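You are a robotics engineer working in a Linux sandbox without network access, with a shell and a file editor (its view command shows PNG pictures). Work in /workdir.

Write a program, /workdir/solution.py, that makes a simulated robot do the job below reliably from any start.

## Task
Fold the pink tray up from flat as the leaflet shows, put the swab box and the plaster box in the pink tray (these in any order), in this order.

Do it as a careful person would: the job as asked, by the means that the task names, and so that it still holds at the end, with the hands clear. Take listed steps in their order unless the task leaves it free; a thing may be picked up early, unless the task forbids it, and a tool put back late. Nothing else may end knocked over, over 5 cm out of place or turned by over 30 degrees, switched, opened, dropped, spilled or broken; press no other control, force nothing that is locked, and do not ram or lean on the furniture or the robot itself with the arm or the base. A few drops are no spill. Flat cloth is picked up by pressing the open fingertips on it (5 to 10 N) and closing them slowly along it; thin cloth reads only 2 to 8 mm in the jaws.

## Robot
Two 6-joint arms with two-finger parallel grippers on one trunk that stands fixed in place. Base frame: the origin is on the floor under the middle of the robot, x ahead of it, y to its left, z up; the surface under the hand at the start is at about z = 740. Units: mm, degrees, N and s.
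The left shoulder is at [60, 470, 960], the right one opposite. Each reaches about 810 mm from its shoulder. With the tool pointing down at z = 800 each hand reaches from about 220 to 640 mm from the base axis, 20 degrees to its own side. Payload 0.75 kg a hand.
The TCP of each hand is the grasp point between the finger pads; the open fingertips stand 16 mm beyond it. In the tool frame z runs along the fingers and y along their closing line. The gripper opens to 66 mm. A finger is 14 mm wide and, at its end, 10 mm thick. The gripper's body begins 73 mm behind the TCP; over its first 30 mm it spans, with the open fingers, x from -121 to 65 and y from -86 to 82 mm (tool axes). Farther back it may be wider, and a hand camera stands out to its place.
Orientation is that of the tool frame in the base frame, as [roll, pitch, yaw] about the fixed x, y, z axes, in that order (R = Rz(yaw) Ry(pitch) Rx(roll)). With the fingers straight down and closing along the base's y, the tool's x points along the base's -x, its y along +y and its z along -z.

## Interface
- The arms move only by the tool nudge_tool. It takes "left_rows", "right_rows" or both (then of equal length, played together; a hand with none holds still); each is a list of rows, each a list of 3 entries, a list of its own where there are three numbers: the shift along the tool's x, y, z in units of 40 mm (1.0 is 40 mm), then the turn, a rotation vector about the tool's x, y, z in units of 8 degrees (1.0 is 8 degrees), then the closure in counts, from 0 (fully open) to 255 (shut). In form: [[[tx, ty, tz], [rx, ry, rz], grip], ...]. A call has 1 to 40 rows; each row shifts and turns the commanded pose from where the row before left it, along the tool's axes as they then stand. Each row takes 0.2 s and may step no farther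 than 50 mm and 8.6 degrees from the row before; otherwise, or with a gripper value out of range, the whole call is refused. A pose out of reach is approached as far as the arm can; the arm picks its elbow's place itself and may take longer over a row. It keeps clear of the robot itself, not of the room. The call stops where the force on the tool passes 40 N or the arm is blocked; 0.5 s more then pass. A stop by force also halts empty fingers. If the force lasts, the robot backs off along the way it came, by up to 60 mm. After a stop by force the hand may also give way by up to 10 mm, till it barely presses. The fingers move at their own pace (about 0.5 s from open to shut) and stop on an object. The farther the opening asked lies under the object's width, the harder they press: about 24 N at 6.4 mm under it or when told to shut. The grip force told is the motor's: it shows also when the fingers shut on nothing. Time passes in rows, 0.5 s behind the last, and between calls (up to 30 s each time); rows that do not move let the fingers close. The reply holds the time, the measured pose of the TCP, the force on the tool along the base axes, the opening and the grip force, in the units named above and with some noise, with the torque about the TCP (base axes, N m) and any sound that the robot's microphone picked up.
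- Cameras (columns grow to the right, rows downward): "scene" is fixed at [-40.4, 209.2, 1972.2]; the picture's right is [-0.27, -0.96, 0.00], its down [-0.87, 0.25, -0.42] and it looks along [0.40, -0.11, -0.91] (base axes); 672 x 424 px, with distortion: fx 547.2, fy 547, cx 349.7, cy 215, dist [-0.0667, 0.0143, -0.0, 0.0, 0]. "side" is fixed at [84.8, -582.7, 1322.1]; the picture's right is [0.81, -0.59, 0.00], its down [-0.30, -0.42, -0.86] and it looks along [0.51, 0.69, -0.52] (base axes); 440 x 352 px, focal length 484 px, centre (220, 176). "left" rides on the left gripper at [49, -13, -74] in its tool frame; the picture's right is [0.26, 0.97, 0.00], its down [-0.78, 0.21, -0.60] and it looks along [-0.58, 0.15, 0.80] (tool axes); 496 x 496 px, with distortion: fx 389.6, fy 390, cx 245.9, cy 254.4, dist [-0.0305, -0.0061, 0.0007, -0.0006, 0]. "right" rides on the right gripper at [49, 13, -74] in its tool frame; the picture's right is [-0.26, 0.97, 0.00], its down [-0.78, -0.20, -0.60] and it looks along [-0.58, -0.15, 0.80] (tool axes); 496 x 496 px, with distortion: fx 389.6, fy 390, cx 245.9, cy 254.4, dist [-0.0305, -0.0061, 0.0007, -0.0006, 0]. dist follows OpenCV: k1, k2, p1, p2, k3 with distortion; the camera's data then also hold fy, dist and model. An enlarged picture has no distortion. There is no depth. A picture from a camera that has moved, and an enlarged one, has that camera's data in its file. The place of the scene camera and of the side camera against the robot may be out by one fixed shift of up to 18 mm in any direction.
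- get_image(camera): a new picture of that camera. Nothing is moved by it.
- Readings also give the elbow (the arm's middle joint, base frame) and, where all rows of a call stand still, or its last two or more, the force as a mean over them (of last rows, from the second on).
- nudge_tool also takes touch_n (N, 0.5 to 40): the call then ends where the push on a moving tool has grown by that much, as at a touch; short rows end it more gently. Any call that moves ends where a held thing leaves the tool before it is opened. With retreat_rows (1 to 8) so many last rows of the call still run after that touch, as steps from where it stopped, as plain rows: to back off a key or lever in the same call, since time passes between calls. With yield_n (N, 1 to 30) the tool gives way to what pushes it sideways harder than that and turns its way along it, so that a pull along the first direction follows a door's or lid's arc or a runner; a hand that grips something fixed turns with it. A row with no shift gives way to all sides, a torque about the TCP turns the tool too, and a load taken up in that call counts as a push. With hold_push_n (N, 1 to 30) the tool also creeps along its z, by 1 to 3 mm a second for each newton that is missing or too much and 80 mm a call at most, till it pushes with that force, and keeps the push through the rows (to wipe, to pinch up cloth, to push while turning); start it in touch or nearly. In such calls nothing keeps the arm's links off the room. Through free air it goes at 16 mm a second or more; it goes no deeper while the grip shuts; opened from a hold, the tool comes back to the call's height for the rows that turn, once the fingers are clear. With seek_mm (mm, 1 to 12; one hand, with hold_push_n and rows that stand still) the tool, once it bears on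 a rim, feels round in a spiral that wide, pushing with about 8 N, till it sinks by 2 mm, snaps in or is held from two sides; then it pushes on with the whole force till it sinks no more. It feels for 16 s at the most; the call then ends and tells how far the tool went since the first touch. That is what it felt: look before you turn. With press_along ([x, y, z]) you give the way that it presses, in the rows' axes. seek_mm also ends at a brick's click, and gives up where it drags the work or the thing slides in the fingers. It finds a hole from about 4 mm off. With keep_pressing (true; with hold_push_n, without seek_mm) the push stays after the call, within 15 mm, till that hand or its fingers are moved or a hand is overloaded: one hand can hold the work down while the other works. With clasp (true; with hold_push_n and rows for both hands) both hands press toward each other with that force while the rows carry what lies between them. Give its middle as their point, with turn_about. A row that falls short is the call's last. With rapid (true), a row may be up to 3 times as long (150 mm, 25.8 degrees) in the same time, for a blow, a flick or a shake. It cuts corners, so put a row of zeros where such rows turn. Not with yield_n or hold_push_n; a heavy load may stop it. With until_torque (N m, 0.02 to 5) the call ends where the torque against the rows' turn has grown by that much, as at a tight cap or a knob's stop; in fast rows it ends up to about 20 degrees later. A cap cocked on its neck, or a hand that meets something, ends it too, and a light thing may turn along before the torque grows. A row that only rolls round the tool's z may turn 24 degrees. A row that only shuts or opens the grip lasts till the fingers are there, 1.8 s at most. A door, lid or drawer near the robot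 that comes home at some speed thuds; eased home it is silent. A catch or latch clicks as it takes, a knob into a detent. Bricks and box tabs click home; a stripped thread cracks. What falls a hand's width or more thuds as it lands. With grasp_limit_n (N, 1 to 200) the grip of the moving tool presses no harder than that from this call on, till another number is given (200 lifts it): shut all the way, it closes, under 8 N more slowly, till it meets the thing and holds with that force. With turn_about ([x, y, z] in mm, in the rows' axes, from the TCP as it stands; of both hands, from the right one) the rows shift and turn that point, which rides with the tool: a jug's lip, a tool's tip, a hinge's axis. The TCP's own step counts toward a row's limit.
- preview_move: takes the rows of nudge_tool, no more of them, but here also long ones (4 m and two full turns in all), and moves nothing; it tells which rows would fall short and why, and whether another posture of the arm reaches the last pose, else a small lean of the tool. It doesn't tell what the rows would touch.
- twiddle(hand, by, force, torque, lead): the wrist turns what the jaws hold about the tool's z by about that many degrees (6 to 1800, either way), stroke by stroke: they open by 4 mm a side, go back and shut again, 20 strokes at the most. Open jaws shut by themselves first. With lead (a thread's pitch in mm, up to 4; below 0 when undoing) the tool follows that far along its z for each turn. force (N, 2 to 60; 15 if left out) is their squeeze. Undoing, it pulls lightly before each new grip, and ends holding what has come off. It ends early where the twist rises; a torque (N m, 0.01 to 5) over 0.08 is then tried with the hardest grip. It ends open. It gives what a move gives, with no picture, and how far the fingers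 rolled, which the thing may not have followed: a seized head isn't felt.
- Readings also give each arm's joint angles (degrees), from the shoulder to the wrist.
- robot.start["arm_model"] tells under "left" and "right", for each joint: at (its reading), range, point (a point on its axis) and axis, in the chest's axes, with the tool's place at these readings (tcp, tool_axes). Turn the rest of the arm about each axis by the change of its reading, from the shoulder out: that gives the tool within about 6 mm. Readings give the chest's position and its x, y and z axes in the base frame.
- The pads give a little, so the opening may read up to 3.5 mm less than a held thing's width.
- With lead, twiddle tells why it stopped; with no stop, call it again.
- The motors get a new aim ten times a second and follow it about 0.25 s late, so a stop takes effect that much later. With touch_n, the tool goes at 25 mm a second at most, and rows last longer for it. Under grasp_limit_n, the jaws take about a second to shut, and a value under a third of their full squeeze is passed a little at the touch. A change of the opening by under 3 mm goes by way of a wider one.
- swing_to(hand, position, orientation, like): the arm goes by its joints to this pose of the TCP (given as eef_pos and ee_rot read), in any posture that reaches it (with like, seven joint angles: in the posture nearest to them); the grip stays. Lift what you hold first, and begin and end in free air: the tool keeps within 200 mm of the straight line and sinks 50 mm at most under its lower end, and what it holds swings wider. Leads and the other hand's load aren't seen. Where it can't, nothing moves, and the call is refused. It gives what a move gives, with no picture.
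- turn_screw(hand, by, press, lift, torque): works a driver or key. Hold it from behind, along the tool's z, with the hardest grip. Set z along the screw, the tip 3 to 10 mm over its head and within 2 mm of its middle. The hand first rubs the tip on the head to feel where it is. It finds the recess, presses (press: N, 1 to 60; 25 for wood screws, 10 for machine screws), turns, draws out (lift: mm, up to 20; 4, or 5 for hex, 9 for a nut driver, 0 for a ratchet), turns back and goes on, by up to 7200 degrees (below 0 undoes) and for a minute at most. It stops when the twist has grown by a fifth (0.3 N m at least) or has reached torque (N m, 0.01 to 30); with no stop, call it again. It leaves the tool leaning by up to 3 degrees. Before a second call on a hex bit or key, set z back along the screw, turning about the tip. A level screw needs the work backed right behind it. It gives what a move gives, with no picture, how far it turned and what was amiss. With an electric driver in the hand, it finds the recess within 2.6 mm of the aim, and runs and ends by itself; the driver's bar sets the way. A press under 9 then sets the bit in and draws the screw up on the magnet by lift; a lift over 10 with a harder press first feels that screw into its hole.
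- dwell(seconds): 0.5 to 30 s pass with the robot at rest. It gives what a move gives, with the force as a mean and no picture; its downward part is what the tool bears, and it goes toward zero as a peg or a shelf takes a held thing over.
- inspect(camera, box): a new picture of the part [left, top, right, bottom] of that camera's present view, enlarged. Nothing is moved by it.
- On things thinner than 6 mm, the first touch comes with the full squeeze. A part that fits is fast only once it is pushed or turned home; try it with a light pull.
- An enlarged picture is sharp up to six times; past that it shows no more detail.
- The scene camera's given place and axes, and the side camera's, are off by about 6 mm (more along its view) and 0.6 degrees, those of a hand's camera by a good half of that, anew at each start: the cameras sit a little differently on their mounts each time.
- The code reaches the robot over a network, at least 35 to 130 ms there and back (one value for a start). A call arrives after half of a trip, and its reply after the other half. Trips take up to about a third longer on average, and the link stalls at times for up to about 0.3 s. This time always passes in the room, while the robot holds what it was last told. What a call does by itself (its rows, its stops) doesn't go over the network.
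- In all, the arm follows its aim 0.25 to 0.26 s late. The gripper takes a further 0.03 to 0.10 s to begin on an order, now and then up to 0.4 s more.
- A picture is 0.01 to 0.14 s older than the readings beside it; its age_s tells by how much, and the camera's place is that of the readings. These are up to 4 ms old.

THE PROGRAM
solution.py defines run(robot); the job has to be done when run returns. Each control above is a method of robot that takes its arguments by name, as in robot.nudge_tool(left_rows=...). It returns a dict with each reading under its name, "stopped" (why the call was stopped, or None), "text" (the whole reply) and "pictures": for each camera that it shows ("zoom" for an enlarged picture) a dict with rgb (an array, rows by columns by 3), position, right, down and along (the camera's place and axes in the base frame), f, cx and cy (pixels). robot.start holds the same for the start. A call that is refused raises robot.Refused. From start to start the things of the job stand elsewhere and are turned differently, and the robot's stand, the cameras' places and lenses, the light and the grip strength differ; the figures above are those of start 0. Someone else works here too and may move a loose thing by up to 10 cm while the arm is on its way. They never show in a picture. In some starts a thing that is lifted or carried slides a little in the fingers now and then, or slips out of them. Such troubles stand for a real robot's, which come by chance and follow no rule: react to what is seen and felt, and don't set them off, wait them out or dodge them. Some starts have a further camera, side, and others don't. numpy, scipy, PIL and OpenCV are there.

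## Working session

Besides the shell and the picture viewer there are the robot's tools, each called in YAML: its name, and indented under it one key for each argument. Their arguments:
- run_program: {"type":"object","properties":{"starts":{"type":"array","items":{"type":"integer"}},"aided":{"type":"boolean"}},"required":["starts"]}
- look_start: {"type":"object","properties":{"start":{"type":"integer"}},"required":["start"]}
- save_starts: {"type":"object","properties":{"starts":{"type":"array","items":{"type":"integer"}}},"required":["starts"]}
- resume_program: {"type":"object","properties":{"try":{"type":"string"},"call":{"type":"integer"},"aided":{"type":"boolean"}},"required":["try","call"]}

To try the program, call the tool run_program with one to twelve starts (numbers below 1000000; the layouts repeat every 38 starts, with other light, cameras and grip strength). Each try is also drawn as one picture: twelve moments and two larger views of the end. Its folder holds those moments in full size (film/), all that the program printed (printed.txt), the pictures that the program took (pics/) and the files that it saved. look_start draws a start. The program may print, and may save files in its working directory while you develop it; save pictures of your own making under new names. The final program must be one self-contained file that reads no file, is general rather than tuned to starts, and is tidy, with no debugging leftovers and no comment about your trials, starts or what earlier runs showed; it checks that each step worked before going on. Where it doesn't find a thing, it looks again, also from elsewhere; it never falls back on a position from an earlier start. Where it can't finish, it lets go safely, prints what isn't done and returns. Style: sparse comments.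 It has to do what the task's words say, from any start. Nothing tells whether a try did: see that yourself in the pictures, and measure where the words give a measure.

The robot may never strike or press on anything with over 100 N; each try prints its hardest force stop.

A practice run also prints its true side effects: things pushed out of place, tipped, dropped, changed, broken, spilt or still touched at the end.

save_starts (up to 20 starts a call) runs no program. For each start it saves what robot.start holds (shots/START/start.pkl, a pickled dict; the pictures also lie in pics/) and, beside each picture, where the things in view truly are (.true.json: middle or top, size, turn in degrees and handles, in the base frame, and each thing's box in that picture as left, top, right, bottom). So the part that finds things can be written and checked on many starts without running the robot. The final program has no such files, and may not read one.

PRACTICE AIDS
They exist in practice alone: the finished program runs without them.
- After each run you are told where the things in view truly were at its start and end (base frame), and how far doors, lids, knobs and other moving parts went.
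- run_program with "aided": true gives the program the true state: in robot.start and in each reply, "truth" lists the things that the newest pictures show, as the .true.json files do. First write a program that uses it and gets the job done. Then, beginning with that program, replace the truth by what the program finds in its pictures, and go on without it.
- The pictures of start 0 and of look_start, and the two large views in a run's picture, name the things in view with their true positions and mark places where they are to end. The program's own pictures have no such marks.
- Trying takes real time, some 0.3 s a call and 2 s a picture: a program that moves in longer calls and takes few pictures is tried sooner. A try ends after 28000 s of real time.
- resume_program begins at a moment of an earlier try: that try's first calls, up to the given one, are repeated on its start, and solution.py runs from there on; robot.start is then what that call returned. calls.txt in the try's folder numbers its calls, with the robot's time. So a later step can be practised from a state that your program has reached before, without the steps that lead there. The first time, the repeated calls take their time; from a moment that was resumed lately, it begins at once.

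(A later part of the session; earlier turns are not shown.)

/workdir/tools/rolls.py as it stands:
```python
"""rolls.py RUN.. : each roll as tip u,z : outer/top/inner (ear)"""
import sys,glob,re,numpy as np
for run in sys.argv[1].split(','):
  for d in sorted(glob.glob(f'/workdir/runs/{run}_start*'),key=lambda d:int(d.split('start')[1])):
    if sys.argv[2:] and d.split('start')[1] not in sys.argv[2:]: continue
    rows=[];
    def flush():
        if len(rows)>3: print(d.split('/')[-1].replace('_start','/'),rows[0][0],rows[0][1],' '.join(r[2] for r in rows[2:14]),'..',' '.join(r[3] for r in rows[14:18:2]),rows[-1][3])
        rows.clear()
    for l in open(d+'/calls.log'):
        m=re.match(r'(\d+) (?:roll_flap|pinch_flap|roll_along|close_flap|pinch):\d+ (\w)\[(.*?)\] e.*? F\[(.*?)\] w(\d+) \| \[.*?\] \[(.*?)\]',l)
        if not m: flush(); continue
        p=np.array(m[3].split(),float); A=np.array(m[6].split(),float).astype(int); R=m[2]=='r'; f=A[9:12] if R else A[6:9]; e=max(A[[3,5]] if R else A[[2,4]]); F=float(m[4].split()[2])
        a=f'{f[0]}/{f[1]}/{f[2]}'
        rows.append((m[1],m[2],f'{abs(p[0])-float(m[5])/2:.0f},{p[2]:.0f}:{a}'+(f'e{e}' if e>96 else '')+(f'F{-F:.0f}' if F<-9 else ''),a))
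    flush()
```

run_program:
  starts: [2,28,9,1,6,10,29,7]
  aided: true

```text
start 2: the program ran to its end; ended at 1294 s after 477 calls; force stops 2, the hardest at 40 N; side effects: none; picture: runs/060_start2/film.png
truly, at the start (base frame, mm): pink tray middle [371.0, 73.0, 741.0], turned -122.0 degrees; swab box middle [528.0, -28.0, 758.0], turned 172.0 degrees; pink tray inside top [374.0, 70.0, 742.0], turned -122.0 degrees; plaster box middle [536.0, -208.0, 758.0], turned -13.0 degrees; pink tray front wall middle [299.0, 117.0, 741.0], turned to 0.0 degrees (shut 90.0, open 0.0); pink tray left front ear middle [360.0, 214.0, 741.0], turned to 0.0 degrees (shut 90.0, open 0.0); pink tray left outer wall middle [431.0, 170.0, 741.0], turned to 0.0 degrees (shut 90.0, open 0.0); pink tray right back ear middle [381.0, -69.0, 741.0], turned to 0.0 degrees (shut 90.0, open 0.0); pink tray right inner wall middle [284.0, -69.0, 741.0], turned to 0.0 degrees (shut 90.0, open 0.0); pink tray right wall top middle [297.0, -47.0, 741.0], turned to 0.0 degrees (shut 90.0, open 0.0); pink tray left wall top middle [444.0, 192.0, 741.0], turned to 0.0 degrees (shut 90.0, open 0.0); pink tray right front ear middle [240.0, 18.0, 741.0], turned to 0.0 degrees (shut 90.0, open 0.0); pink tray right outer wall middle [311.0, -25.0, 741.0], turned to 0.0 degrees (shut 90.0, open 0.0); pink tray back wall middle [443.0, 28.0, 741.0], turned to -0.0 degrees (shut 90.0, open 0.0); sale burst middle [480.0, 325.0, 812.0], turned -90.0 degrees; pink tray left inner wall middle [457.0, 214.0, 741.0], turned to 0.0 degrees (shut 90.0, open 0.0)
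truly, at the end (base frame, mm): pink tray middle [415.0, -50.0, 741.0], turned -83.0 degrees; swab box middle [562.0, -99.0, 758.0], turned 159.0 degrees; pink tray inside top [419.0, -50.0, 742.0], turned -83.0 degrees; plaster box middle [536.0, -208.0, 758.0], turned -13.0 degrees; figure two tile middle [287.0, 352.0, 776.0], turned -90.0 degrees; figure seven tile middle [287.0, 419.0, 776.0], turned -90.0 degrees; figure zero tile middle [287.0, 487.0, 776.0], turned -90.0 degrees; yellow lane ticket middle [287.0, -502.0, 766.0], turned -90.0 degrees; black travel pack middle [427.0, -420.0, 776.0], turned 94.0 degrees; sale burst middle [480.0, 325.0, 812.0], turned -90.0 degrees; black lane ticket middle [287.0, -577.0, 766.0], turned -90.0 degrees; yellow travel pack middle [422.0, -535.0, 776.0], turned -85.0 degrees; figure rail middle [392.0, 520.0, 759.0], turned -88.0 degrees; white travel pack middle [532.0, -420.0, 776.0], turned -87.0 degrees; blue travel pack middle [527.0, -535.0, 776.0], turned -94.0 degrees; sign foot middle [507.0, 520.0, 754.0], turned -90.0 degrees
truly, parts that move: pink tray front wall turns from 90 (shut) to 0 (open) degrees: 0 at the start, 0 to 155.5 on the way, 73.6 at the end; pink tray left front ear turns from 90 (shut) to 0 (open) degrees: 0 at the start, -42.6 to 159.8 on the way, 83.1 at the end; pink tray left outer wall turns from 90 (shut) to 0 (open) degrees: 0 at the start, 0 to 0.9 on the way, 0.2 at the end; pink tray right back ear turns from 90 (shut) to 0 (open) degrees: 0 at the start, -29.1 to 169.1 on the way, 90.6 at the end; pink tray right inner wall turns from 90 (shut) to 0 (open) degrees: 0 at the start, 0 to 99.6 on the way, 59.3 at the end; pink tray right wall top turns from 90 (shut) to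 0 (open) degrees: 0 at the start, 0 to 87.8 on the way, 49.1 at the end; pink tray left wall top turns from 90 (shut) to 0 (open) degrees: 0 at the start, 0 to 0.1 on the way, -0 at the end; pink tray right front ear turns from 90 (shut) to 0 (open) degrees: 0 at the start, -42.6 to 168.9 on the way, 89.8 at the end

start 28: the program ran to its end; ended at 1443 s after 568 calls; force stops 8, the hardest at 46 N; side effects: none; picture: runs/060_start28/film.png
truly, at the start (base frame, mm): pink tray middle [417.0, -59.0, 741.0], turned -58.0 degrees; swab box middle [613.0, 89.0, 758.0], turned -171.0 degrees; pink tray inside top [420.0, -57.0, 742.0], turned -58.0 degrees; plaster box middle [599.0, -103.0, 759.0], turned 59.0 degrees; pink tray right front ear middle [406.0, -200.0, 741.0], turned to 0.0 degrees (shut 90.0, open 0.0); pink tray front wall middle [345.0, -103.0, 741.0], turned to -0.0 degrees (shut 90.0, open 0.0); pink tray right outer wall middle [477.0, -156.0, 741.0], turned to 0.0 degrees (shut 90.0, open 0.0); pink tray right wall top middle [490.0, -178.0, 741.0], turned to 0.0 degrees (shut 90.0, open 0.0); pink tray right inner wall middle [504.0, -200.0, 741.0], turned to 0.0 degrees (shut 90.0, open 0.0); pink tray right back ear middle [548.0, -113.0, 741.0], turned to -0.0 degrees (shut 90.0, open 0.0); pink tray left front ear middle [286.0, -4.0, 741.0], turned to -0.0 degrees (shut 90.0, open 0.0); pink tray back wall middle [489.0, -15.0, 741.0], turned to -0.0 degrees (shut 90.0, open 0.0); pink tray left outer wall middle [357.0, 39.0, 741.0], turned to 0.0 degrees (shut 90.0, open 0.0); figure zero tile middle [336.0, 437.0, 776.0], turned -90.0 degrees; figure rail middle [442.0, 470.0, 759.0], turned -88.0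 degrees; pink tray left wall top middle [343.0, 61.0, 741.0], turned to 0.0 degrees (shut 90.0, open 0.0)
truly, at the end (base frame, mm): pink tray middle [404.0, -37.0, 741.0], turned -81.0 degrees; swab box middle [613.0, 89.0, 758.0], turned -171.0 degrees; pink tray inside top [408.0, -36.0, 742.0], turned -81.0 degrees; plaster box middle [556.0, -136.0, 758.0], turned 65.0 degrees; figure zero tile middle [336.0, 437.0, 776.0], turned -90.0 degrees; figure seven tile middle [336.0, 370.0, 776.0], turned -90.0 degrees; figure two tile middle [336.0, 303.0, 776.0], turned -90.0 degrees; yellow lane ticket middle [337.0, -552.0, 766.0], turned -90.0 degrees; figure rail middle [442.0, 470.0, 759.0], turned -88.0 degrees; black travel pack middle [477.0, -470.0, 776.0], turned 94.0 degrees; sale burst middle [529.0, 275.0, 812.0], turned -90.0 degrees; pink tray right inner wall middle [426.0, -176.0, 777.0], turned to 61.6 degrees (shut 90.0, open 0.0); yellow travel pack middle [472.0, -585.0, 776.0], turned -85.0 degrees; pink tray right wall top middle [426.0, -174.0, 753.0], turned to 15.7 degrees (shut 90.0, open 0.0); pink tray right front ear middle [381.0, -132.0, 766.0], turned to 85.4 degrees (shut 90.0, open 0.0); sign foot middle [557.0, 470.0, 754.0], turned -90.0 degrees
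truly, parts that move: pink tray right front ear turns from 90 (shut) to 0 (open) degrees: 0 at the start, -48.5 to 169.1 on the way, 85.4 at the end; pink tray front wall turns from 90 (shut) to 0 (open) degrees: -0 at the start, -0 to 157.1 on the way, 82.9 at the end; pink tray right outer wall turns from 90 (shut) to 0 (open) degrees: 0 at the start, -0.1 to 93 on the way, 12.8 at the end; pink tray right wall top turns from 90 (shut) to 0 (open) degrees: 0 at the start, -11.3 to 75.3 on the way, 15.7 at the end; pink tray right inner wall turns from 90 (shut) to 0 (open) degrees: 0 at the start, -1.6 to 126.5 on the way, 61.6 at the end; pink tray right back ear turns from 90 (shut) to 0 (open) degrees: -0 at the start, -24.6 to 170.3 on the way, 85.4 at the end; pink tray left front ear turns from 90 (shut) to 0 (open) degrees: -0 at the start, -48.5 to 158.1 on the way, 83.4 at the end; pink tray back wall turns from 90 (shut) to 0 (open) degrees: -0 at the start, -0.2 to 149.4 on the way, 79.3 at the end

start 9: the program ran to its end; ended at 1427 s after 493 calls; force stops 2, the hardest at 40 N; side effects: none; picture: runs/060_start9/film.png
truly, at the start (base frame, mm): pink tray middle [388.0, -63.0, 741.0], turned -84.0 degrees; swab box middle [555.0, 19.0, 758.0], turned -125.0 degrees; pink tray inside top [392.0, -63.0, 742.0], turned -84.0 degrees; plaster box middle [556.0, -103.0, 758.0], turned -127.0 degrees; sale burst middle [480.0, 225.0, 812.0], turned -90.0 degrees; pink tray right outer wall middle [400.0, -177.0, 741.0], turned to 0.0 degrees (shut 90.0, open 0.0); pink tray right wall top middle [403.0, -203.0, 741.0], turned to 0.0 degrees (shut 90.0, open 0.0); pink tray right inner wall middle [405.0, -228.0, 741.0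], turned to 0.0 degrees (shut 90.0, open 0.0); pink tray right front ear middle [317.0, -187.0, 741.0], turned to 0.0 degrees (shut 90.0, open 0.0); pink tray left inner wall middle [370.0, 101.0, 741.0], turned to 0.0 degrees (shut 90.0, open 0.0); pink tray left wall top middle [373.0, 76.0, 741.0], turned to 0.0 degrees (shut 90.0, open 0.0); pink tray right back ear middle [482.0, -169.0, 741.0], turned to 0.0 degrees (shut 90.0, open 0.0); pink tray left outer wall middle [375.0, 51.0, 741.0], turned to 0.0 degrees (shut 90.0, open 0.0); pink tray left front ear middle [293.0, 42.0, 741.0], turned to 0.0 degrees (shut 90.0, open 0.0); figure two tile middle [287.0, 252.0, 776.0], turned -90.0 degrees; pink tray front wall middle [303.0, -72.0, 741.0], turned to 0.0 degrees (shut 90.0, open 0.0)
truly, at the end (base frame, mm): pink tray middle [393.0, -96.0, 741.0], turned -86.0 degrees; swab box middle [555.0, 19.0, 758.0], turned -125.0 degrees; pink tray inside top [397.0, -95.0, 742.0], turned -86.0 degrees; plaster box middle [574.0, -151.0, 758.0], turned -128.0 degrees; figure zero tile middle [287.0, 387.0, 776.0], turned -90.0 degrees; figure seven tile middle [287.0, 319.0, 776.0], turned -90.0 degrees; figure two tile middle [287.0, 252.0, 776.0], turned -90.0 degrees; figure rail middle [392.0, 420.0, 759.0], turned -88.0 degrees; black travel pack middle [427.0, -520.0, 776.0], turned 94.0 degrees; yellow lane ticket middle [287.0, -602.0, 766.0], turned -90.0 degrees; pink tray right wall top middle [402.0, -213.0, 779.0], turned to 110.8 degrees (shut 90.0, open 0.0); sale burst middle [480.0, 225.0, 812.0], turned -90.0 degrees; pink tray right front ear middle [359.0, -181.0, 769.0], turned to 103.1 degrees (shut 90.0, open 0.0); sign foot middle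 [507.0, 420.0, 754.0], turned -90.0 degrees; pink tray right outer wall middle [401.0, -201.0, 760.0], turned to 51.5 degrees (shut 90.0, open 0.0); pink tray right inner wall middle [401.0, -197.0, 761.0], turned to 70.3 degrees (shut 90.0, open 0.0)
truly, parts that move: pink tray right outer wall turns from 90 (shut) to 0 (open) degrees: 0 at the start, -0.1 to 91.3 on the way, 51.5 at the end; pink tray right wall top turns from 90 (shut) to 0 (open) degrees: 0 at the start, 0 to 150.5 on the way, 110.8 at the end; pink tray right inner wall turns from 90 (shut) to 0 (open) degrees: 0 at the start, -32.4 to 90.5 on the way, 70.3 at the end; pink tray right front ear turns from 90 (shut) to 0 (open) degrees: 0 at the start, -50.7 to 169.2 on the way, 103.1 at the end; pink tray left inner wall turns from 90 (shut) to 0 (open) degrees: 0 at the start, -0.1 to 0.1 on the way, -0.1 at the end; pink tray left wall top turns from 90 (shut) to 0 (open) degrees: 0 at the start, -0.1 to 0.2 on the way, -0.1 at the end; pink tray right back ear turns from 90 (shut) to 0 (open) degrees: 0 at the start, -31.6 to 169.7 on the way, 102.1 at the end; pink tray left outer wall turns from 90 (shut) to 0 (open) degrees: 0 at the start, 0 to 1 on the way, 0.5 at the end

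start 1: the program ran to its end; ended at 1120 s after 405 calls; force stops 2, the hardest at 48 N; side effects: none; picture: runs/060_start1/film.png
truly, at the start (base frame, mm): pink tray middle [359.0, 70.0, 741.0], turned -70.0 degrees; swab box middle [532.0, 4.0, 758.0], turned -9.0 degrees; pink tray inside top [363.0, 71.0, 742.0], turned -70.0 degrees; plaster box middle [559.0, -166.0, 758.0], turned 4.0 degrees; pink tray left outer wall middle [320.0, 177.0, 741.0], turned to 0.0 degrees (shut 90.0, open 0.0); pink tray left wall top middle [312.0, 202.0, 741.0], turned to 0.0 degrees (shut 90.0, open 0.0); pink tray left front ear middle [242.0, 149.0, 741.0], turned to 0.0 degrees (shut 90.0, open 0.0); pink tray left back ear middle [398.0, 206.0, 741.0], turned to 0.0 degrees (shut 90.0, open 0.0); pink tray left inner wall middle [303.0, 225.0, 741.0], turned to 0.0 degrees (shut 90.0, open 0.0); pink tray front wall middle [280.0, 41.0, 741.0], turned to 0.0 degrees (shut 90.0, open 0.0); pink tray back wall middle [439.0, 99.0, 741.0], turned to -0.0 degrees (shut 90.0, open 0.0); sale burst middle [480.0, 325.0, 812.0], turned -90.0 degrees; pink tray right outer wall middle [399.0, -38.0, 741.0], turned to 0.0 degrees (shut 90.0, open 0.0); figure two tile middle [287.0, 352.0, 776.0], turned -90.0 degrees; pink tray right front ear middle [321.0, -67.0, 741.0], turned to 0.0 degrees (shut 90.0, open 0.0); pink tray right back ear middle [477.0, -10.0, 741.0], turned to 0.0 degrees (shut 90.0, open 0.0)
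truly, at the end (base frame, mm): pink tray middle [410.0, -38.0, 741.0], turned -86.0 degrees; swab box middle [411.0, 1.0, 760.0], turned 92.0 degrees; pink tray inside top [414.0, -38.0, 742.0], turned -86.0 degrees; plaster box middle [415.0, -75.0, 760.0], turned -87.0 degrees; figure seven tile middle [287.0, 419.0, 776.0], turned -90.0 degrees; figure two tile middle [287.0, 352.0, 776.0], turned -90.0 degrees; figure zero tile middle [287.0, 487.0, 776.0], turned -90.0 degrees; yellow lane ticket middle [287.0, -502.0, 766.0], turned -90.0 degrees; black travel pack middle [427.0, -420.0, 776.0], turned 94.0 degrees; sale burst middle [480.0, 325.0, 812.0], turned -90.0 degrees; black lane ticket middle [287.0, -577.0, 766.0], turned -90.0 degrees; yellow travel pack middle [422.0, -535.0, 776.0], turned -85.0 degrees; figure rail middle [392.0, 520.0, 759.0], turned -88.0 degrees; white travel pack middle [532.0, -420.0, 776.0], turned -87.0 degrees; sign foot middle [507.0, 520.0, 754.0], turned -90.0 degrees; blue travel pack middle [527.0, -535.0, 776.0], turned -94.0 degrees
truly, parts that move: pink tray left outer wall turns from 90 (shut) to 0 (open) degrees: 0 at the start, 0 to 90.7 on the way, 89.4 at the end; pink tray left wall top turns from 90 (shut) to 0 (open) degrees: 0 at the start, 0 to 99.2 on the way, 88.1 at the end; pink tray left front ear turns from 90 (shut) to 0 (open) degrees: 0 at the start, -55.4 to 168.1 on the way, 89.5 at the end; pink tray left back ear turns from 90 (shut) to 0 (open) degrees: 0 at the start, -27 to 168.4 on the way, 89.5 at the end; pink tray left inner wall turns from 90 (shut) to 0 (open) degrees: 0 at the start, 0 to 109.2 on the way, 92.3 at the end; pink tray front wall turns from 90 (shut) to 0 (open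) degrees: 0 at the start, 0 to 159 on the way, 85.7 at the end; pink tray back wall turns from 90 (shut) to 0 (open) degrees: -0 at the start, -0 to 150.3 on the way, 85.7 at the end; pink tray right outer wall turns from 90 (shut) to 0 (open) degrees: 0 at the start, 0 to 92.7 on the way, 89.4 at the end

start 6: the program ran to its end; ended at 1320 s after 509 calls; force stops 5, the hardest at 50 N; side effects: none; picture: runs/060_start6/film.png
truly, at the start (base frame, mm): pink tray middle [328.0, 20.0, 741.0], turned 63.0 degrees; swab box middle [537.0, 87.0, 758.0], turned -66.0 degrees; pink tray inside top [325.0, 22.0, 742.0], turned 63.0 degrees; plaster box middle [531.0, -84.0, 758.0], turned 91.0 degrees; sale burst middle [480.0, 325.0, 812.0], turned -90.0 degrees; pink tray right inner wall middle [404.0, 168.0, 741.0], turned to 0.0 degrees (shut 90.0, open 0.0); pink tray right wall top middle [392.0, 145.0, 741.0], turned to 0.0 degrees (shut 90.0, open 0.0); pink tray right back ear middle [307.0, 161.0, 741.0], turned to 0.0 degrees (shut 90.0, open 0.0); pink tray right outer wall middle [380.0, 122.0, 741.0], turned to 0.0 degrees (shut 90.0, open 0.0); figure two tile middle [287.0, 352.0, 776.0], turned -90.0 degrees; pink tray left front ear middle [350.0, -120.0, 741.0], turned to 0.0 degrees (shut 90.0, open 0.0); pink tray left outer wall middle [276.0, -82.0, 741.0], turned to 0.0 degrees (shut 90.0, open 0.0); pink tray left wall top middle [264.0, -105.0, 741.0], turned to 0.0 degrees (shut 90.0, open 0.0); pink tray right front ear middle [454.0, 85.0, 741.0], turned to 0.0 degrees (shut 90.0, open 0.0); pink tray left inner wall middle [253.0, -127.0, 741.0], turned to 0.0 degrees (shut 90.0, open 0.0); pink tray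 front wall middle [403.0, -18.0, 741.0], turned to 0.0 degrees (shut 90.0, open 0.0)
truly, at the end (base frame, mm): pink tray middle [417.0, -37.0, 741.0], turned 98.0 degrees; swab box middle [407.0, -3.0, 760.0], turned -82.0 degrees; pink tray inside top [413.0, -38.0, 742.0], turned 98.0 degrees; plaster box middle [425.0, -74.0, 760.0], turned 98.0 degrees; figure seven tile middle [287.0, 419.0, 776.0], turned -90.0 degrees; figure two tile middle [287.0, 352.0, 776.0], turned -90.0 degrees; figure zero tile middle [287.0, 487.0, 776.0], turned -90.0 degrees; yellow lane ticket middle [287.0, -502.0, 766.0], turned -90.0 degrees; black travel pack middle [427.0, -420.0, 776.0], turned 94.0 degrees; sale burst middle [480.0, 325.0, 812.0], turned -90.0 degrees; figure rail middle [392.0, 520.0, 759.0], turned -88.0 degrees; black lane ticket middle [287.0, -577.0, 766.0], turned -90.0 degrees; yellow travel pack middle [422.0, -535.0, 776.0], turned -85.0 degrees; white travel pack middle [532.0, -420.0, 776.0], turned -87.0 degrees; sign foot middle [507.0, 520.0, 754.0], turned -90.0 degrees; blue travel pack middle [527.0, -535.0, 776.0], turned -94.0 degrees
truly, parts that move: pink tray right inner wall turns from 90 (shut) to 0 (open) degrees: 0 at the start, 0 to 107.7 on the way, 91.6 at the end; pink tray right wall top turns from 90 (shut) to 0 (open) degrees: 0 at the start, 0 to 94.3 on the way, 87.5 at the end; pink tray right back ear turns from 90 (shut) to 0 (open) degrees: 0 at the start, -53 to 165.8 on the way, 89.5 at the end; pink tray right outer wall turns from 90 (shut) to 0 (open) degrees: 0 at the start, 0 to 90.5 on the way, 89.4 at the end; pink tray left front ear turns from 90 (shut) to 0 (open) degrees: 0 at the start, -28.8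 to 168.9 on the way, 89.5 at the end; pink tray left outer wall turns from 90 (shut) to 0 (open) degrees: 0 at the start, 0 to 92.1 on the way, 89.4 at the end; pink tray left wall top turns from 90 (shut) to 0 (open) degrees: 0 at the start, 0 to 134.5 on the way, 87.7 at the end; pink tray right front ear turns from 90 (shut) to 0 (open) degrees: 0 at the start, -28.8 to 165.3 on the way, 89.5 at the end

start 10: the program ran to its end; ended at 1370 s after 454 calls; force stops 7, the hardest at 40 N; side effects: none; picture: runs/060_start10/film.png
truly, at the start (base frame, mm): pink tray middle [391.0, 129.0, 741.0], turned -95.0 degrees; swab box middle [550.0, 213.0, 758.0], turned 10.0 degrees; pink tray inside top [395.0, 128.0, 742.0], turned -95.0 degrees; plaster box middle [544.0, 72.0, 758.0], turned 67.0 degrees; pink tray right inner wall middle [375.0, -36.0, 741.0], turned to 0.0 degrees (shut 90.0, open 0.0); pink tray right wall top middle [378.0, -11.0, 741.0], turned to 0.0 degrees (shut 90.0, open 0.0); pink tray right outer wall middle [380.0, 15.0, 741.0], turned to 0.0 degrees (shut 90.0, open 0.0); pink tray right front ear middle [297.0, 22.0, 741.0], turned to 0.0 degrees (shut 90.0, open 0.0); pink tray right back ear middle [463.0, 6.0, 741.0], turned to 0.0 degrees (shut 90.0, open 0.0); black travel pack middle [427.0, -270.0, 776.0], turned 94.0 degrees; pink tray left front ear middle [319.0, 251.0, 741.0], turned to 0.0 degrees (shut 90.0, open 0.0); pink tray left outer wall middle [402.0, 243.0, 741.0], turned to 0.0 degrees (shut 90.0, open 0.0); pink tray left wall top middle [404.0, 268.0, 741.0], turned to 0.0 degrees (shut 90.0, open 0.0); pink tray left inner wall middle [406.0, 294.0, 741.0], turned to 0.0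 degrees (shut 90.0, open 0.0); pink tray front wall middle [307.0, 137.0, 741.0], turned to 0.0 degrees (shut 90.0, open 0.0); pink tray back wall middle [475.0, 121.0, 741.0], turned to -0.0 degrees (shut 90.0, open 0.0)
truly, at the end (base frame, mm): pink tray middle [386.0, 85.0, 741.0], turned -92.0 degrees; swab box middle [579.0, 295.0, 758.0], turned 14.0 degrees; pink tray inside top [390.0, 85.0, 742.0], turned -92.0 degrees; plaster box middle [578.0, 41.0, 758.0], turned 69.0 degrees; black lane ticket middle [287.0, -427.0, 766.0], turned -90.0 degrees; yellow lane ticket middle [287.0, -352.0, 766.0], turned -90.0 degrees; yellow travel pack middle [422.0, -385.0, 776.0], turned -85.0 degrees; sale burst middle [479.0, 475.0, 812.0], turned -90.0 degrees; black travel pack middle [427.0, -270.0, 776.0], turned 94.0 degrees; pink tray left inner wall middle [391.0, 206.0, 778.0], turned to 33.6 degrees (shut 90.0, open 0.0); pink tray left wall top middle [392.0, 220.0, 757.0], turned to 77.2 degrees (shut 90.0, open 0.0); pink tray left front ear middle [348.0, 175.0, 770.0], turned to 89.8 degrees (shut 90.0, open 0.0); blue travel pack middle [527.0, -385.0, 776.0], turned -94.0 degrees; pink tray left outer wall middle [391.0, 198.0, 748.0], turned to 16.9 degrees (shut 90.0, open 0.0); pink tray left back ear middle [432.0, 171.0, 770.0], turned to 90.9 degrees (shut 90.0, open 0.0); white travel pack middle [532.0, -270.0, 776.0], turned -87.0 degrees
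truly, parts that move: pink tray right inner wall turns from 90 (shut) to 0 (open) degrees: 0 at the start, -0.3 to 0.1 on the way, -0.3 at the end; pink tray right wall top turns from 90 (shut) to 0 (open) degrees: 0 at the start, -0.2 to 1.4 on the way, -0.2 at the end; pink tray right outer wall turns from 90 (shut) to 0 (open) degrees: 0 at the start, 0 to 1.1 on the way, 0.5 at the end; pink tray right front ear turns from 90 (shut) to 0 (open) degrees: 0 at the start, -61.6 to 164.9 on the way, 87.1 at the end; pink tray right back ear turns from 90 (shut) to 0 (open) degrees: 0 at the start, -31.6 to 167.2 on the way, 85.6 at the end; pink tray left front ear turns from 90 (shut) to 0 (open) degrees: 0 at the start, -61.6 to 168.6 on the way, 89.8 at the end; pink tray left outer wall turns from 90 (shut) to 0 (open) degrees: 0 at the start, -0.1 to 91.6 on the way, 16.9 at the end; pink tray left wall top turns from 90 (shut) to 0 (open) degrees: 0 at the start, 0 to 130.6 on the way, 77.2 at the end

start 29: the program ran to its end; ended at 1798 s after 686 calls; force stops 9, the hardest at 50 N; side effects: none; picture: runs/060_start29/film.png
truly, at the start (base frame, mm): pink tray middle [401.0, 109.0, 741.0], turned -109.0 degrees; swab box middle [558.0, 20.0, 758.0], turned -12.0 degrees; pink tray inside top [404.0, 108.0, 742.0], turned -109.0 degrees; plaster box middle [517.0, 282.0, 760.0], turned -180.0 degrees; sale burst middle [480.0, 425.0, 812.0], turned -90.0 degrees; black lane ticket middle [287.0, -478.0, 766.0], turned -90.0 degrees; yellow travel pack middle [422.0, -435.0, 776.0], turned -85.0 degrees; figure two tile middle [287.0, 452.0, 776.0], turned -90.0 degrees; blue travel pack middle [527.0, -435.0, 776.0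], turned -94.0 degrees; pink tray left inner wall middle [455.0, 265.0, 741.0], turned to -0.0 degrees (shut 90.0, open 0.0); figure seven tile middle [287.0, 519.0, 776.0], turned -90.0 degrees; yellow lane ticket middle [287.0, -402.0, 766.0], turned -90.0 degrees; pink tray left wall top middle [447.0, 241.0, 741.0], turned to -0.0 degrees (shut 90.0, open 0.0); pink tray left front ear middle [360.0, 245.0, 741.0], turned to -0.0 degrees (shut 90.0, open 0.0); pink tray left outer wall middle [438.0, 217.0, 741.0], turned to -0.0 degrees (shut 90.0, open 0.0); figure zero tile middle [287.0, 587.0, 776.0], turned -90.0 degrees
truly, at the end (base frame, mm): pink tray middle [385.0, 36.0, 741.0], turned -94.0 degrees; swab box middle [575.0, 28.0, 758.0], turned -8.0 degrees; pink tray inside top [389.0, 35.0, 742.0], turned -94.0 degrees; plaster box middle [524.0, 252.0, 758.0], turned 178.0 degrees; yellow lane ticket middle [287.0, -402.0, 766.0], turned -90.0 degrees; figure two tile middle [287.0, 452.0, 776.0], turned -90.0 degrees; black lane ticket middle [287.0, -478.0, 766.0], turned -90.0 degrees; figure seven tile middle [287.0, 519.0, 776.0], turned -90.0 degrees; yellow travel pack middle [422.0, -435.0, 776.0], turned -85.0 degrees; sale burst middle [480.0, 425.0, 812.0], turned -90.0 degrees; black travel pack middle [427.0, -320.0, 776.0], turned 94.0 degrees; figure zero tile middle [287.0, 587.0, 776.0], turned -90.0 degrees; blue travel pack middle [527.0, -435.0, 776.0], turned -94.0 degrees; pink tray left wall top middle [393.0, 154.0, 778.0], turned to 112.8 degrees (shut 90.0, open 0.0); figure rail middle [392.0, 620.0, 759.0], turned -88.0 degrees; white travel pack middle [532.0, -320.0, 776.0], turned -87.0 degrees
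truly, parts that move: pink tray left inner wall turns from 90 (shut) to 0 (open) degrees: -0 at the start, -21.2 to 88.5 on the way, 68.3 at the end; pink tray left wall top turns from 90 (shut) to 0 (open) degrees: -0 at the start, -0.1 to 146.9 on the way, 112.8 at the end; pink tray left front ear turns from 90 (shut) to 0 (open) degrees: -0 at the start, -44.5 to 165.1 on the way, 100.7 at the end; pink tray left outer wall turns from 90 (shut) to 0 (open) degrees: -0 at the start, -0.1 to 91.5 on the way, 50.4 at the end; pink tray left back ear turns from 90 (shut) to 0 (open) degrees: 0 at the start, -46.3 to 172 on the way, 107.3 at the end; pink tray front wall turns from 90 (shut) to 0 (open) degrees: -0 at the start, -0 to 151.6 on the way, 74.2 at the end; pink tray right front ear turns from 90 (shut) to 0 (open) degrees: -0 at the start, -44.5 to 161.2 on the way, 84.4 at the end; pink tray back wall turns from 90 (shut) to 0 (open) degrees: 0 at the start, 0 to 155.7 on the way, 81.5 at the end

start 7: the program ran to its end; ended at 1379 s after 502 calls; force stops 2, the hardest at 40 N; side effects: none; picture: runs/060_start7/film.png
truly, at the start (base frame, mm): pink tray middle [367.0, -144.0, 741.0], turned -101.0 degrees; swab box middle [546.0, 101.0, 758.0], turned 156.0 degrees; pink tray inside top [371.0, -144.0, 742.0], turned -101.0 degrees; plaster box middle [548.0, -116.0, 758.0], turned -57.0 degrees; pink tray left inner wall middle [398.0, 19.0, 741.0], turned to 0.0 degrees (shut 90.0, open 0.0); pink tray left wall top middle [394.0, -6.0, 741.0], turned to 0.0 degrees (shut 90.0, open 0.0); pink tray left front ear middle [307.0, -15.0, 741.0], turned to 0.0 degrees (shut 90.0, open 0.0); pink tray left outer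 wall middle [389.0, -31.0, 741.0], turned to 0.0 degrees (shut 90.0, open 0.0); pink tray left back ear middle [470.0, -46.0, 741.0], turned to 0.0 degrees (shut 90.0, open 0.0); pink tray front wall middle [284.0, -128.0, 741.0], turned to 0.0 degrees (shut 90.0, open 0.0); black travel pack middle [427.0, -420.0, 776.0], turned 94.0 degrees; sale burst middle [480.0, 325.0, 812.0], turned -90.0 degrees; pink tray back wall middle [451.0, -160.0, 741.0], turned to -0.0 degrees (shut 90.0, open 0.0); pink tray right back ear middle [428.0, -272.0, 741.0], turned to 0.0 degrees (shut 90.0, open 0.0); pink tray right wall top middle [341.0, -282.0, 741.0], turned to 0.0 degrees (shut 90.0, open 0.0); pink tray right outer wall middle [346.0, -256.0, 741.0], turned to 0.0 degrees (shut 90.0, open 0.0)
truly, at the end (base frame, mm): pink tray middle [402.0, -32.0, 741.0], turned -88.0 degrees; swab box middle [401.0, 2.0, 760.0], turned -88.0 degrees; pink tray inside top [406.0, -32.0, 742.0], turned -88.0 degrees; plaster box middle [407.0, -70.0, 760.0], turned -88.0 degrees; figure seven tile middle [287.0, 419.0, 776.0], turned -90.0 degrees; figure two tile middle [287.0, 352.0, 776.0], turned -90.0 degrees; yellow lane ticket middle [287.0, -502.0, 766.0], turned -90.0 degrees; black travel pack middle [427.0, -420.0, 776.0], turned 94.0 degrees; figure rail middle [392.0, 520.0, 759.0], turned -88.0 degrees; sale burst middle [480.0, 325.0, 812.0], turned -90.0 degrees; black lane ticket middle [287.0, -577.0, 766.0], turned -90.0 degrees; yellow travel pack middle [422.0, -535.0, 776.0], turned -85.0 degrees; white travel pack middle [532.0, -420.0, 776.0], turned -87.0 degrees; sign foot middle [507.0, 520.0, 754.0], turned -90.0 degrees; pink tray right front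 ear middle [370.0, -122.0, 765.0], turned to 89.5 degrees (shut 90.0, open 0.0); pink tray right wall top middle [406.0, -121.0, 788.0], turned to 87.0 degrees (shut 90.0, open 0.0)
truly, parts that move: pink tray left inner wall turns from 90 (shut) to 0 (open) degrees: 0 at the start, -1.4 to 107.4 on the way, 92.3 at the end; pink tray left wall top turns from 90 (shut) to 0 (open) degrees: 0 at the start, 0 to 96.3 on the way, 88 at the end; pink tray left front ear turns from 90 (shut) to 0 (open) degrees: 0 at the start, -47.1 to 165.1 on the way, 89.5 at the end; pink tray left outer wall turns from 90 (shut) to 0 (open) degrees: 0 at the start, 0 to 90.7 on the way, 89.4 at the end; pink tray left back ear turns from 90 (shut) to 0 (open) degrees: 0 at the start, -24.1 to 170.3 on the way, 89.5 at the end; pink tray front wall turns from 90 (shut) to 0 (open) degrees: 0 at the start, 0 to 156.7 on the way, 85.4 at the end; pink tray back wall turns from 90 (shut) to 0 (open) degrees: -0 at the start, -0 to 149.1 on the way, 85.4 at the end; pink tray right back ear turns from 90 (shut) to 0 (open) degrees: 0 at the start, -24.1 to 172 on the way, 89.5 at the end
```

```bash
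cd /workdir; sed -i 's/rows\[2:14\]/rows[2:20]/; s/rows\[14:18:2\]/rows[20:24:2]/' tools/rolls.py; python tools/rolls.py 060 | awk '{k=$1" "$3; if(c[k]++<2) print}' | cut -c1-480; python tools/brief.py 060 | cut -c1-900
```

```text
060/1 230 r 145,59:30/48/13 112,70:57/57/10 81,70:86/48/7 71,63:91/55/9e98 72,44:88/81/52 73,32:89/92/65 68,44:84/73/46 66,50:74/64/44 63,50:74/60/49 65,47:54/55/35 62,50:68/81/24e102 60,49:72/105/-3e109F23 58,49:78/95/9e119F30 ..  78/95/9
060/1 259 r 141,59:48/53/17 111,69:52/54/17 84,67:68/61/19 74,62:72/66/21 70,53:75/63/42F14 66,51:80/63/44e100F18 67,50:77/70/38e98 66,52:71/72/36 64,51:71/72/38 62,52:72/73/36 63,48:74/70/41 61,49:92/68/25e103F21 61,48:92/64/31e109F31 ..  92/64/31
060/1 336 l 145,61:31/50/11 110,65:58/58/10 82,64:87/45/6 74,62:90/58/9 70,48:91/86/10 68,41:91/88/26 70,31:88/96/37 73,22:90/99/51 72,8:89/99/59 88,10:90/71/109 88,9:90/71/109 88,8:90/88/92F14 87,5:89/88/92 52,14:89/88/92 52,79:89/88/92 ..  89/88/92
060/2 259 r 147,60:27/50/14 112,70:53/62/11 81,71:83/52/8 71,63:89/59/9 72,44:88/66/73 71,31:89/64/93 66,44:85/52/71 64,50:73/45/66 64,51:55/46/67 62,47:35/44/62 61,49:48/56/61F10 62,49:59/66/51e121F27 ..  59/66/51
060/2 287 r 139,56:47/36/46 111,69:47/36/46 79,73:61/38/49 68,65:62/43/56 63,54:65/41/70e99F12 58,49:72/39/76e109F15 62,49:66/41/76e98 62,52:56/45/72 61,50:39/49/70 62,47:38/43/56 62,48:47/63/51F13 63,49:60/78/36e107F27 ..  60/78/36
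060/6 266 r 145,61:0/0/0 112,70:0/0/0 81,70:0/0/0 70,63:0/0/0 70,47:0/0/0 70,32:0/0/0 65,43:0/0/0 64,50:0/0/0 62,50:0/0/0 64,48:0/0/0 60,50:0/0/0F10 58,49:0/0/0F24 55,49:0/0/0F32 ..  0/0/0
060/6 295 r 141,58:0/0/0 111,69:0/0/0 84,68:0/0/0 73,61:0/0/0 69,53:0/0/0F13 64,50:0/0/0F16 69,50:0/0/0 66,52:0/0/0 64,51:0/0/0 63,50:0/0/0 63,49:0/0/0 62,50:0/0/0F22 63,49:0/0/0F32 ..  0/0/0
060/6 451 l 144,61:89/88/92 110,65:89/88/92 81,65:89/88/92 71,62:89/88/92 66,49:89/88/92 68,39:89/88/92 68,30:89/88/92 71,19:89/88/92 ..  89/88/92
060/6 463 l 87,13:89/88/92 87,12:89/88/92F12 86,12:89/88/92 88,13:89/88/92 88,12:89/88/92 88,10:89/88/92F12 86,10:89/88/92 51,19:89/88/92 53,79:89/88/92 ..  89/88/92
060/7 266 r 145,60:29/51/13 112,69:54/60/11 82,68:81/56/8 71,62:90/58/10 71,47:91/50/78 70,35:90/51/100 67,44:86/46/77 64,50:74/40/70 64,50:59/41/71 65,46:38/40/67 62,49:52/50/68e104 63,50:62/67/49e139F25 64,49:65/84/30e159F33 ..  65/84/30
060/7 295 r 141,63:30/106/65e119 112,69:30/105/65e119 ..  30/105/65
060/7 449 l 146,60:29/55/10 112,65:57/61/10 84,62:84/54/8 76,61:90/61/9 70,48:90/86/10 72,40:89/93/23 71,33:91/93/35 73,22:91/95/52 73,12:91/96/59 92,12:90/73/107 91,11:90/73/107 91,10:90/88/92F18 90,7:89/88/92 55,17:89/88/92 56,77:89/88/92 ..  89/88/92
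060/9 227 r 146,60:26/56/13 112,69:52/64/11 80,72:81/56/7 69,64:88/60/8 67,45:87/69/51 68,33:88/85/59 64,44:84/72/45 62,50:75/64/44 62,50:62/65/44 62,49:42/60/38 66,43:42/104/14F23 74,43:45/122/-8e103F29 ..  45/122/-8
060/9 255 r 141,58:46/65/4 113,70:52/66/4 83,70:67/74/5 72,62:70/83/8 67,51:73/80/30e98F10 65,48:77/74/38e103F17 65,48:76/82/29e98 65,51:69/86/23 63,51:69/85/24 66,48:49/68/8 70,42:49/126/-16F19 76,42:50/140/-32F24 ..  50/140/-32
060/10 238 l 146,61:30/49/17 113,71:58/54/15 81,71:88/42/11 69,63:92/52/14e102 70,48:89/63/51 70,34:88/76/68 66,45:83/62/53 65,50:74/56/53 62,51:63/58/52 64,49:40/54/47 66,45:45/87/31F23 68,46:54/102/13e154F30 69,19:29/112/58e120 72,10:21/123/58 92,11:30/122/59 92,12:31/122/59 95,5:0/131/52F10 89,5:0/130/52F13 .. 16/128/53 0/130/52 7/122/55
060/10 274 l 141,62:9/122/55 110,71:9/122/55 ..  9/122/55
060/28 273 r 146,60:27/58/12 112,67:52/69/10 78,72:85/53/6 68,65:91/58/7e97 69,44:90/51/76 67,34:90/51/92 64,43:85/50/69 62,51:75/44/65 58,51:62/45/66 62,48:36/45/63 60,50:50/54/62F10 60,50:63/62/54e123F25 ..  63/62/54
060/28 301 r 140,57:46/34/46 111,69:50/34/46 80,70:66/37/50 70,63:70/40/54 66,53:74/39/69e99F12 62,51:78/38/71e106F16 65,50:75/39/72e101 64,52:63/43/71 63,50:44/47/70 63,47:31/44/62 63,48:43/54/64 64,49:55/64/54e121F25 ..  55/64/54
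060/29 321 l 145,59:28/50/20 112,69:57/54/18 80,72:86/42/13 71,65:91/49/15 71,43:88/94/32 70,32:89/101/44 67,44:83/83/31 65,49:76/77/30 62,49:67/76/32 62,48:44/72/28 60,49:57/88/24 65,49:64/92/19e129F25 ..  64/92/19
060/29 349 l 139,56:47/53/21 112,68:54/53/21 83,69:68/60/22 71,63:72/65/24 70,50:70/73/40F11 67,48:75/58/58e106F17 67,47:74/69/45 66,51:64/72/40 64,49:46/76/39 64,49:43/63/31 63,48:54/83/29 68,48:62/88/23e110F24 65,49:64/91/20e124F30 ..  64/91/20
## 1: bench [393 -17 -90] right  slide_box(swab R 1) drag() lift_wall(R -1 12 FW^16) lift_wall(R -1 10 FW^68) fold_wall(R -1 168) lift_wall(R 1 4 BW^67) fold_wall(R 1 178) ears straighten(R) lift_flap(R 9 ROW^28 RWT^33 RIW^15) <246 FORCE r> roll_flap(R FAILED RFE^115 RBE^119 ROW^91 RWT^105 RIW^65)@228 <275 FORCE r> roll_flap(R FAILED RFE^113 RBE^106 ROW^93 RWT^73 RIW^44)@257 <315 click, click> roll_flap(R RBE^103 ROW^90 RWT^102 RIW^110)@286 lift_flap(L 9 LOW^26 LWT^36 LIW^14) <350 click, click> roll_flap(L LOW^91 LWT^99 LIW^109)@334 pack(plaster R -1 0 38) slide_box(swab L 0) pack(swab L 1 20 -37) {The tray is folded and holds both boxes.} {END calls 405 t1117 real 1807 cpu 102 clicks 4}
## 2: bench [375 -11 -90] right  {slide_box: the fingers do not feel what they should press on} slide_box(swab R 0 FAILED)@23 slide_box(swab R 1) drag() drag() lift_wall(R -1 12 FW^19) fold_wall(R -1 168) lift_wall(R 1 4 BW^60) fold_wall(R 1 178) ears straighten(R) lift_flap(R 9 ROW^29 RWT^31 RIW^14) <274 FORCE r> roll_flap(R FAILED RFE^127 RBE^131 ROW^89 RWT^66 RIW^93)@257 <302 FORCE r> roll_flap(R FAILED RFE^124 RBE^129 ROW^72 RWT^78 RIW^76)@285 roll_flap(R FW^86 BW^86 RFE^100 RBE^106 ROW^64 RWT^88 RIW^100)@313 {roll_flap: the flap does not rise with the finger} roll_flap(R FAILED)@349 {roll_flap: the flap does not rise with the finger}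 roll_flap(R FAILED)@365 {roll_flap: the flap does not rise with the finger} roll_flap(R FAILED)@381 {roll_flap: the flap does not rise with the finger} roll_flap(R FAILED)@397 {roll_flap: the flap does not rise with the finger} roll_flap(R FAILED)@413 {
## 6: bench [374 -31 -90] right  slide_box(swab L 1) slide_box(plaster R 0) drag() drag() lift_wall(R -1 12 BW^14) lift_wall(R -1 10 BW^68) fold_wall(R -1 168) lift_wall(R 1 4 FW^66) fold_wall(R 1 178) ears straighten(R) lift_flap(R 9 LOW^27 LWT^35 LIW^15) <282 FORCE r> roll_flap(R FAILED LFE^120 LBE^120 LOW^91 LWT^116 LIW^67)@264 <311 FORCE r> roll_flap(R FAILED LFE^104 LBE^103 LOW^91 LWT^93 LIW^47)@293 <340 FORCE r> roll_flap(R FAILED LFE^103 LBE^106 LOW^92 LWT^80 LIW^43)@322 <369 FORCE r> roll_flap(R FAILED LFE^143 LBE^147 LOW^77 LWT^129 LIW^54)@351 <398 FORCE r> roll_flap(R FAILED LFE^116 LBE^117 LOW^76 LWT^134 LIW^44)@380 <430 click, click> roll_flap(R LFE^103 LOW^90 LWT^102 LIW^107)@409 lift_flap(L 9 ROW^26 RWT^35 RIW^15) <462 stopped in row 4 (left hand): the held t> <470 click, click> roll_flap(L ROW^90 RWT^94 RIW^108)@449 pack(plaster R -1 5 38) pack(swab L -1 5 -34) {The tray i
## 7: bench [385 -37 -90] right  slide_box(plaster R 0) drag() drag() slide_box(swab L 0) lift_wall(R -1 12 FW^60) fold_wall(R -1 168) lift_wall(R 1 4 BW^67) <187 FORCE l> fold_wall(R 1 178) ears straighten(R) lift_flap(R 9 RWT^15 RIW^14) lift_flap(R 7 ROW^26 RWT^37 RIW^14) <282 FORCE r> roll_flap(R FAILED FW^90 BW^89 RFE^159 RBE^156 ROW^91 RWT^109 RIW^100)@264 {roll_flap: the flap does not rise with the finger} roll_flap(R FAILED)@293 {roll_flap: the flap does not rise with the finger} roll_flap(R FAILED)@309 {roll_flap: the flap does not rise with the finger} roll_flap(R FAILED)@325 roll_flap(R FW^86 RFE^119 RBE^118 ROW^43 RWT^99 RIW^75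)@341 {roll_flap: the flap does not rise with the finger} roll_flap(R FAILED)@377 {roll_flap: the flap does not rise with the finger} roll_flap(R FAILED RWT^60)@393 <415 stopped in row 4 (right hand): the held > <428 click, click> close_flap(R) lift_flap
## 9: bench [394 -75 -90] right  slide_box(plaster R 1) drag() lift_wall(R -1 12 FW^65) fold_wall(R -1 168) lift_wall(R 1 4 BW^69) fold_wall(R 1 178) ears fold_ear(L -1 182) straighten(R) lift_flap(R 9 RWT^15 RIW^14) lift_flap(R 7 ROW^23 RWT^36 RIW^14) <242 FORCE r> roll_flap(R FAILED RFE^103 RBE^103 ROW^88 RWT^122 RIW^59)@225 <270 FORCE r> roll_flap(R FAILED RBE^103 ROW^77 RWT^140 RIW^38)@253 roll_flap(R FW^90 BW^92 RFE^102 RBE^107 ROW^69 RWT^150 RIW^74)@281 <321 click, click> <338 click, click> close_flap(R) close_flap(R) <371 click, click> close_flap(R) <396 click, click> close_flap(R) <421 click, click> close_flap(R) <446 click, click> close_flap(R) <471 click, click> close_flap(R) {Stopped because a side does not close. Not done: folding the tray, packing the swab box, packing the plaster box.} {END calls 493 t1427 real 2165 cpu 94 clicks 14}
## 10: bench [390 69 -90] left  drag() lift_wall(L -1 12 FW^65) fold_wall(L -1 168) slide_box(plaster L 0) <128 FORCE r> lift_wall(L 1 4) lift_wall(L 1 6 BW^62) fold_wall(L 1 178) ears straighten(L) lift_flap(L 9 LWT^21 LIW^17) lift_flap(L 7 LOW^20 LWT^41 LIW^18) roll_flap(L FW^89 BW^90 LFE^153 LBE^154 LOW^92 LWT^131 LIW^68)@236 {roll_flap: the flap does not rise with the finger} roll_flap(L FAILED)@272 {roll_flap: the flap does not rise with the finger} roll_flap(L FAILED)@288 {roll_flap: the flap does not rise with the finger} roll_flap(L FAILED)@304 {roll_flap: the flap does not rise with the finger} roll_flap(L FAILED)@320 <343 FORCE r> <344 FORCE r> <346 FORCE r> drag(FAILED)@336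 <359 FORCE r> <363 FORCE l> <366 FORCE r> drag(FAILED)@354 {roll_flap: the flap does not rise with the finger} roll_flap(L FAILED LWT^120 LIW^55)@374 {roll_flap: the flap does not rise with the finger} roll
## 28: bench [369 -32 -90] right  drag() drag() slide_box(plaster R 1) drag() drag() lift_wall(R -1 12 FW^51) fold_wall(R -1 168) <179 FORCE l> lift_wall(R 1 4 BW^68) fold_wall(R 1 178) ears straighten(R) lift_flap(R 9 RWT^14 RIW^14) lift_flap(R 7 ROW^23 RWT^44 RIW^13) <288 FORCE r> roll_flap(R FAILED RFE^143 RBE^148 ROW^91 RWT^69 RIW^92)@271 <316 FORCE r> roll_flap(R FAILED RFE^145 RBE^144 ROW^78 RWT^64 RIW^72)@299 <345 FORCE r> roll_flap(R FAILED RFE^146 RBE^146 ROW^75 RWT^69 RIW^73)@327 <373 FORCE r> roll_flap(R FAILED RFE^134 RBE^136 ROW^68 RWT^65 RIW^80)@356 <401 FORCE r> roll_flap(R FAILED RFE^134 RBE^134 ROW^67 RWT^69 RIW^83)@384 <429 FORCE r> roll_flap(R FAILED RFE^131 RBE^141 ROW^73 RWT^63 RIW^77)@412 <458 FORCE r> roll_flap(R FAILED BW^88 RFE^155 RBE^152 ROW^76 RWT^73 RIW^74)@440 roll_flap(R BW^87 RFE^93 RBE^107 ROW^66 RWT^75 RIW^112)@469 close_flap(R) roll_flap(R ROW^60 RWT^33
## 29: bench [385 44 -90] left  drag() slide_box(plaster L 1) drag() lift_wall(L -1 12 FW^14) lift_wall(L -1 10 FW^68) slide_box(plaster L 1) <166 FORCE l> fold_wall(L -1 168 FAILED FW^150 LFE^-0)@160 lift_wall(L 1 4) slide_box(plaster L 0) slide_box(swab L 0) lift_wall(L 1 6 BW^64) fold_wall(L 1 178) fold_wall(L 1 187) ears straighten(L) lift_flap(L 9 LOW^26 LWT^33 LIW^20) <336 FORCE l> roll_flap(L FAILED LFE^133 LBE^134 LOW^91 LWT^101 LIW^44)@319 <365 FORCE l> roll_flap(L FAILED LFE^124 LBE^123 LOW^75 LWT^91 LIW^58)@347 <394 FORCE l> roll_flap(L FAILED LFE^130 LBE^132 LOW^67 LWT^128 LIW^62)@376 <423 FORCE l> roll_flap(L FAILED LFE^100 LBE^115 LOW^92 LWT^87 LIW^37)@405 <452 FORCE l>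 roll_flap(L FAILED LFE^115 LBE^115 LOW^64 LWT^135 LIW^57)@434 <473 FORCE r> <478 FORCE r> drag() <491 FORCE l> drag() drag() roll_flap(L FW^88 BW^88 LFE^135 LBE^136 LOW^62 LWT^147 LIW^60)@511 <551 click, cli
```

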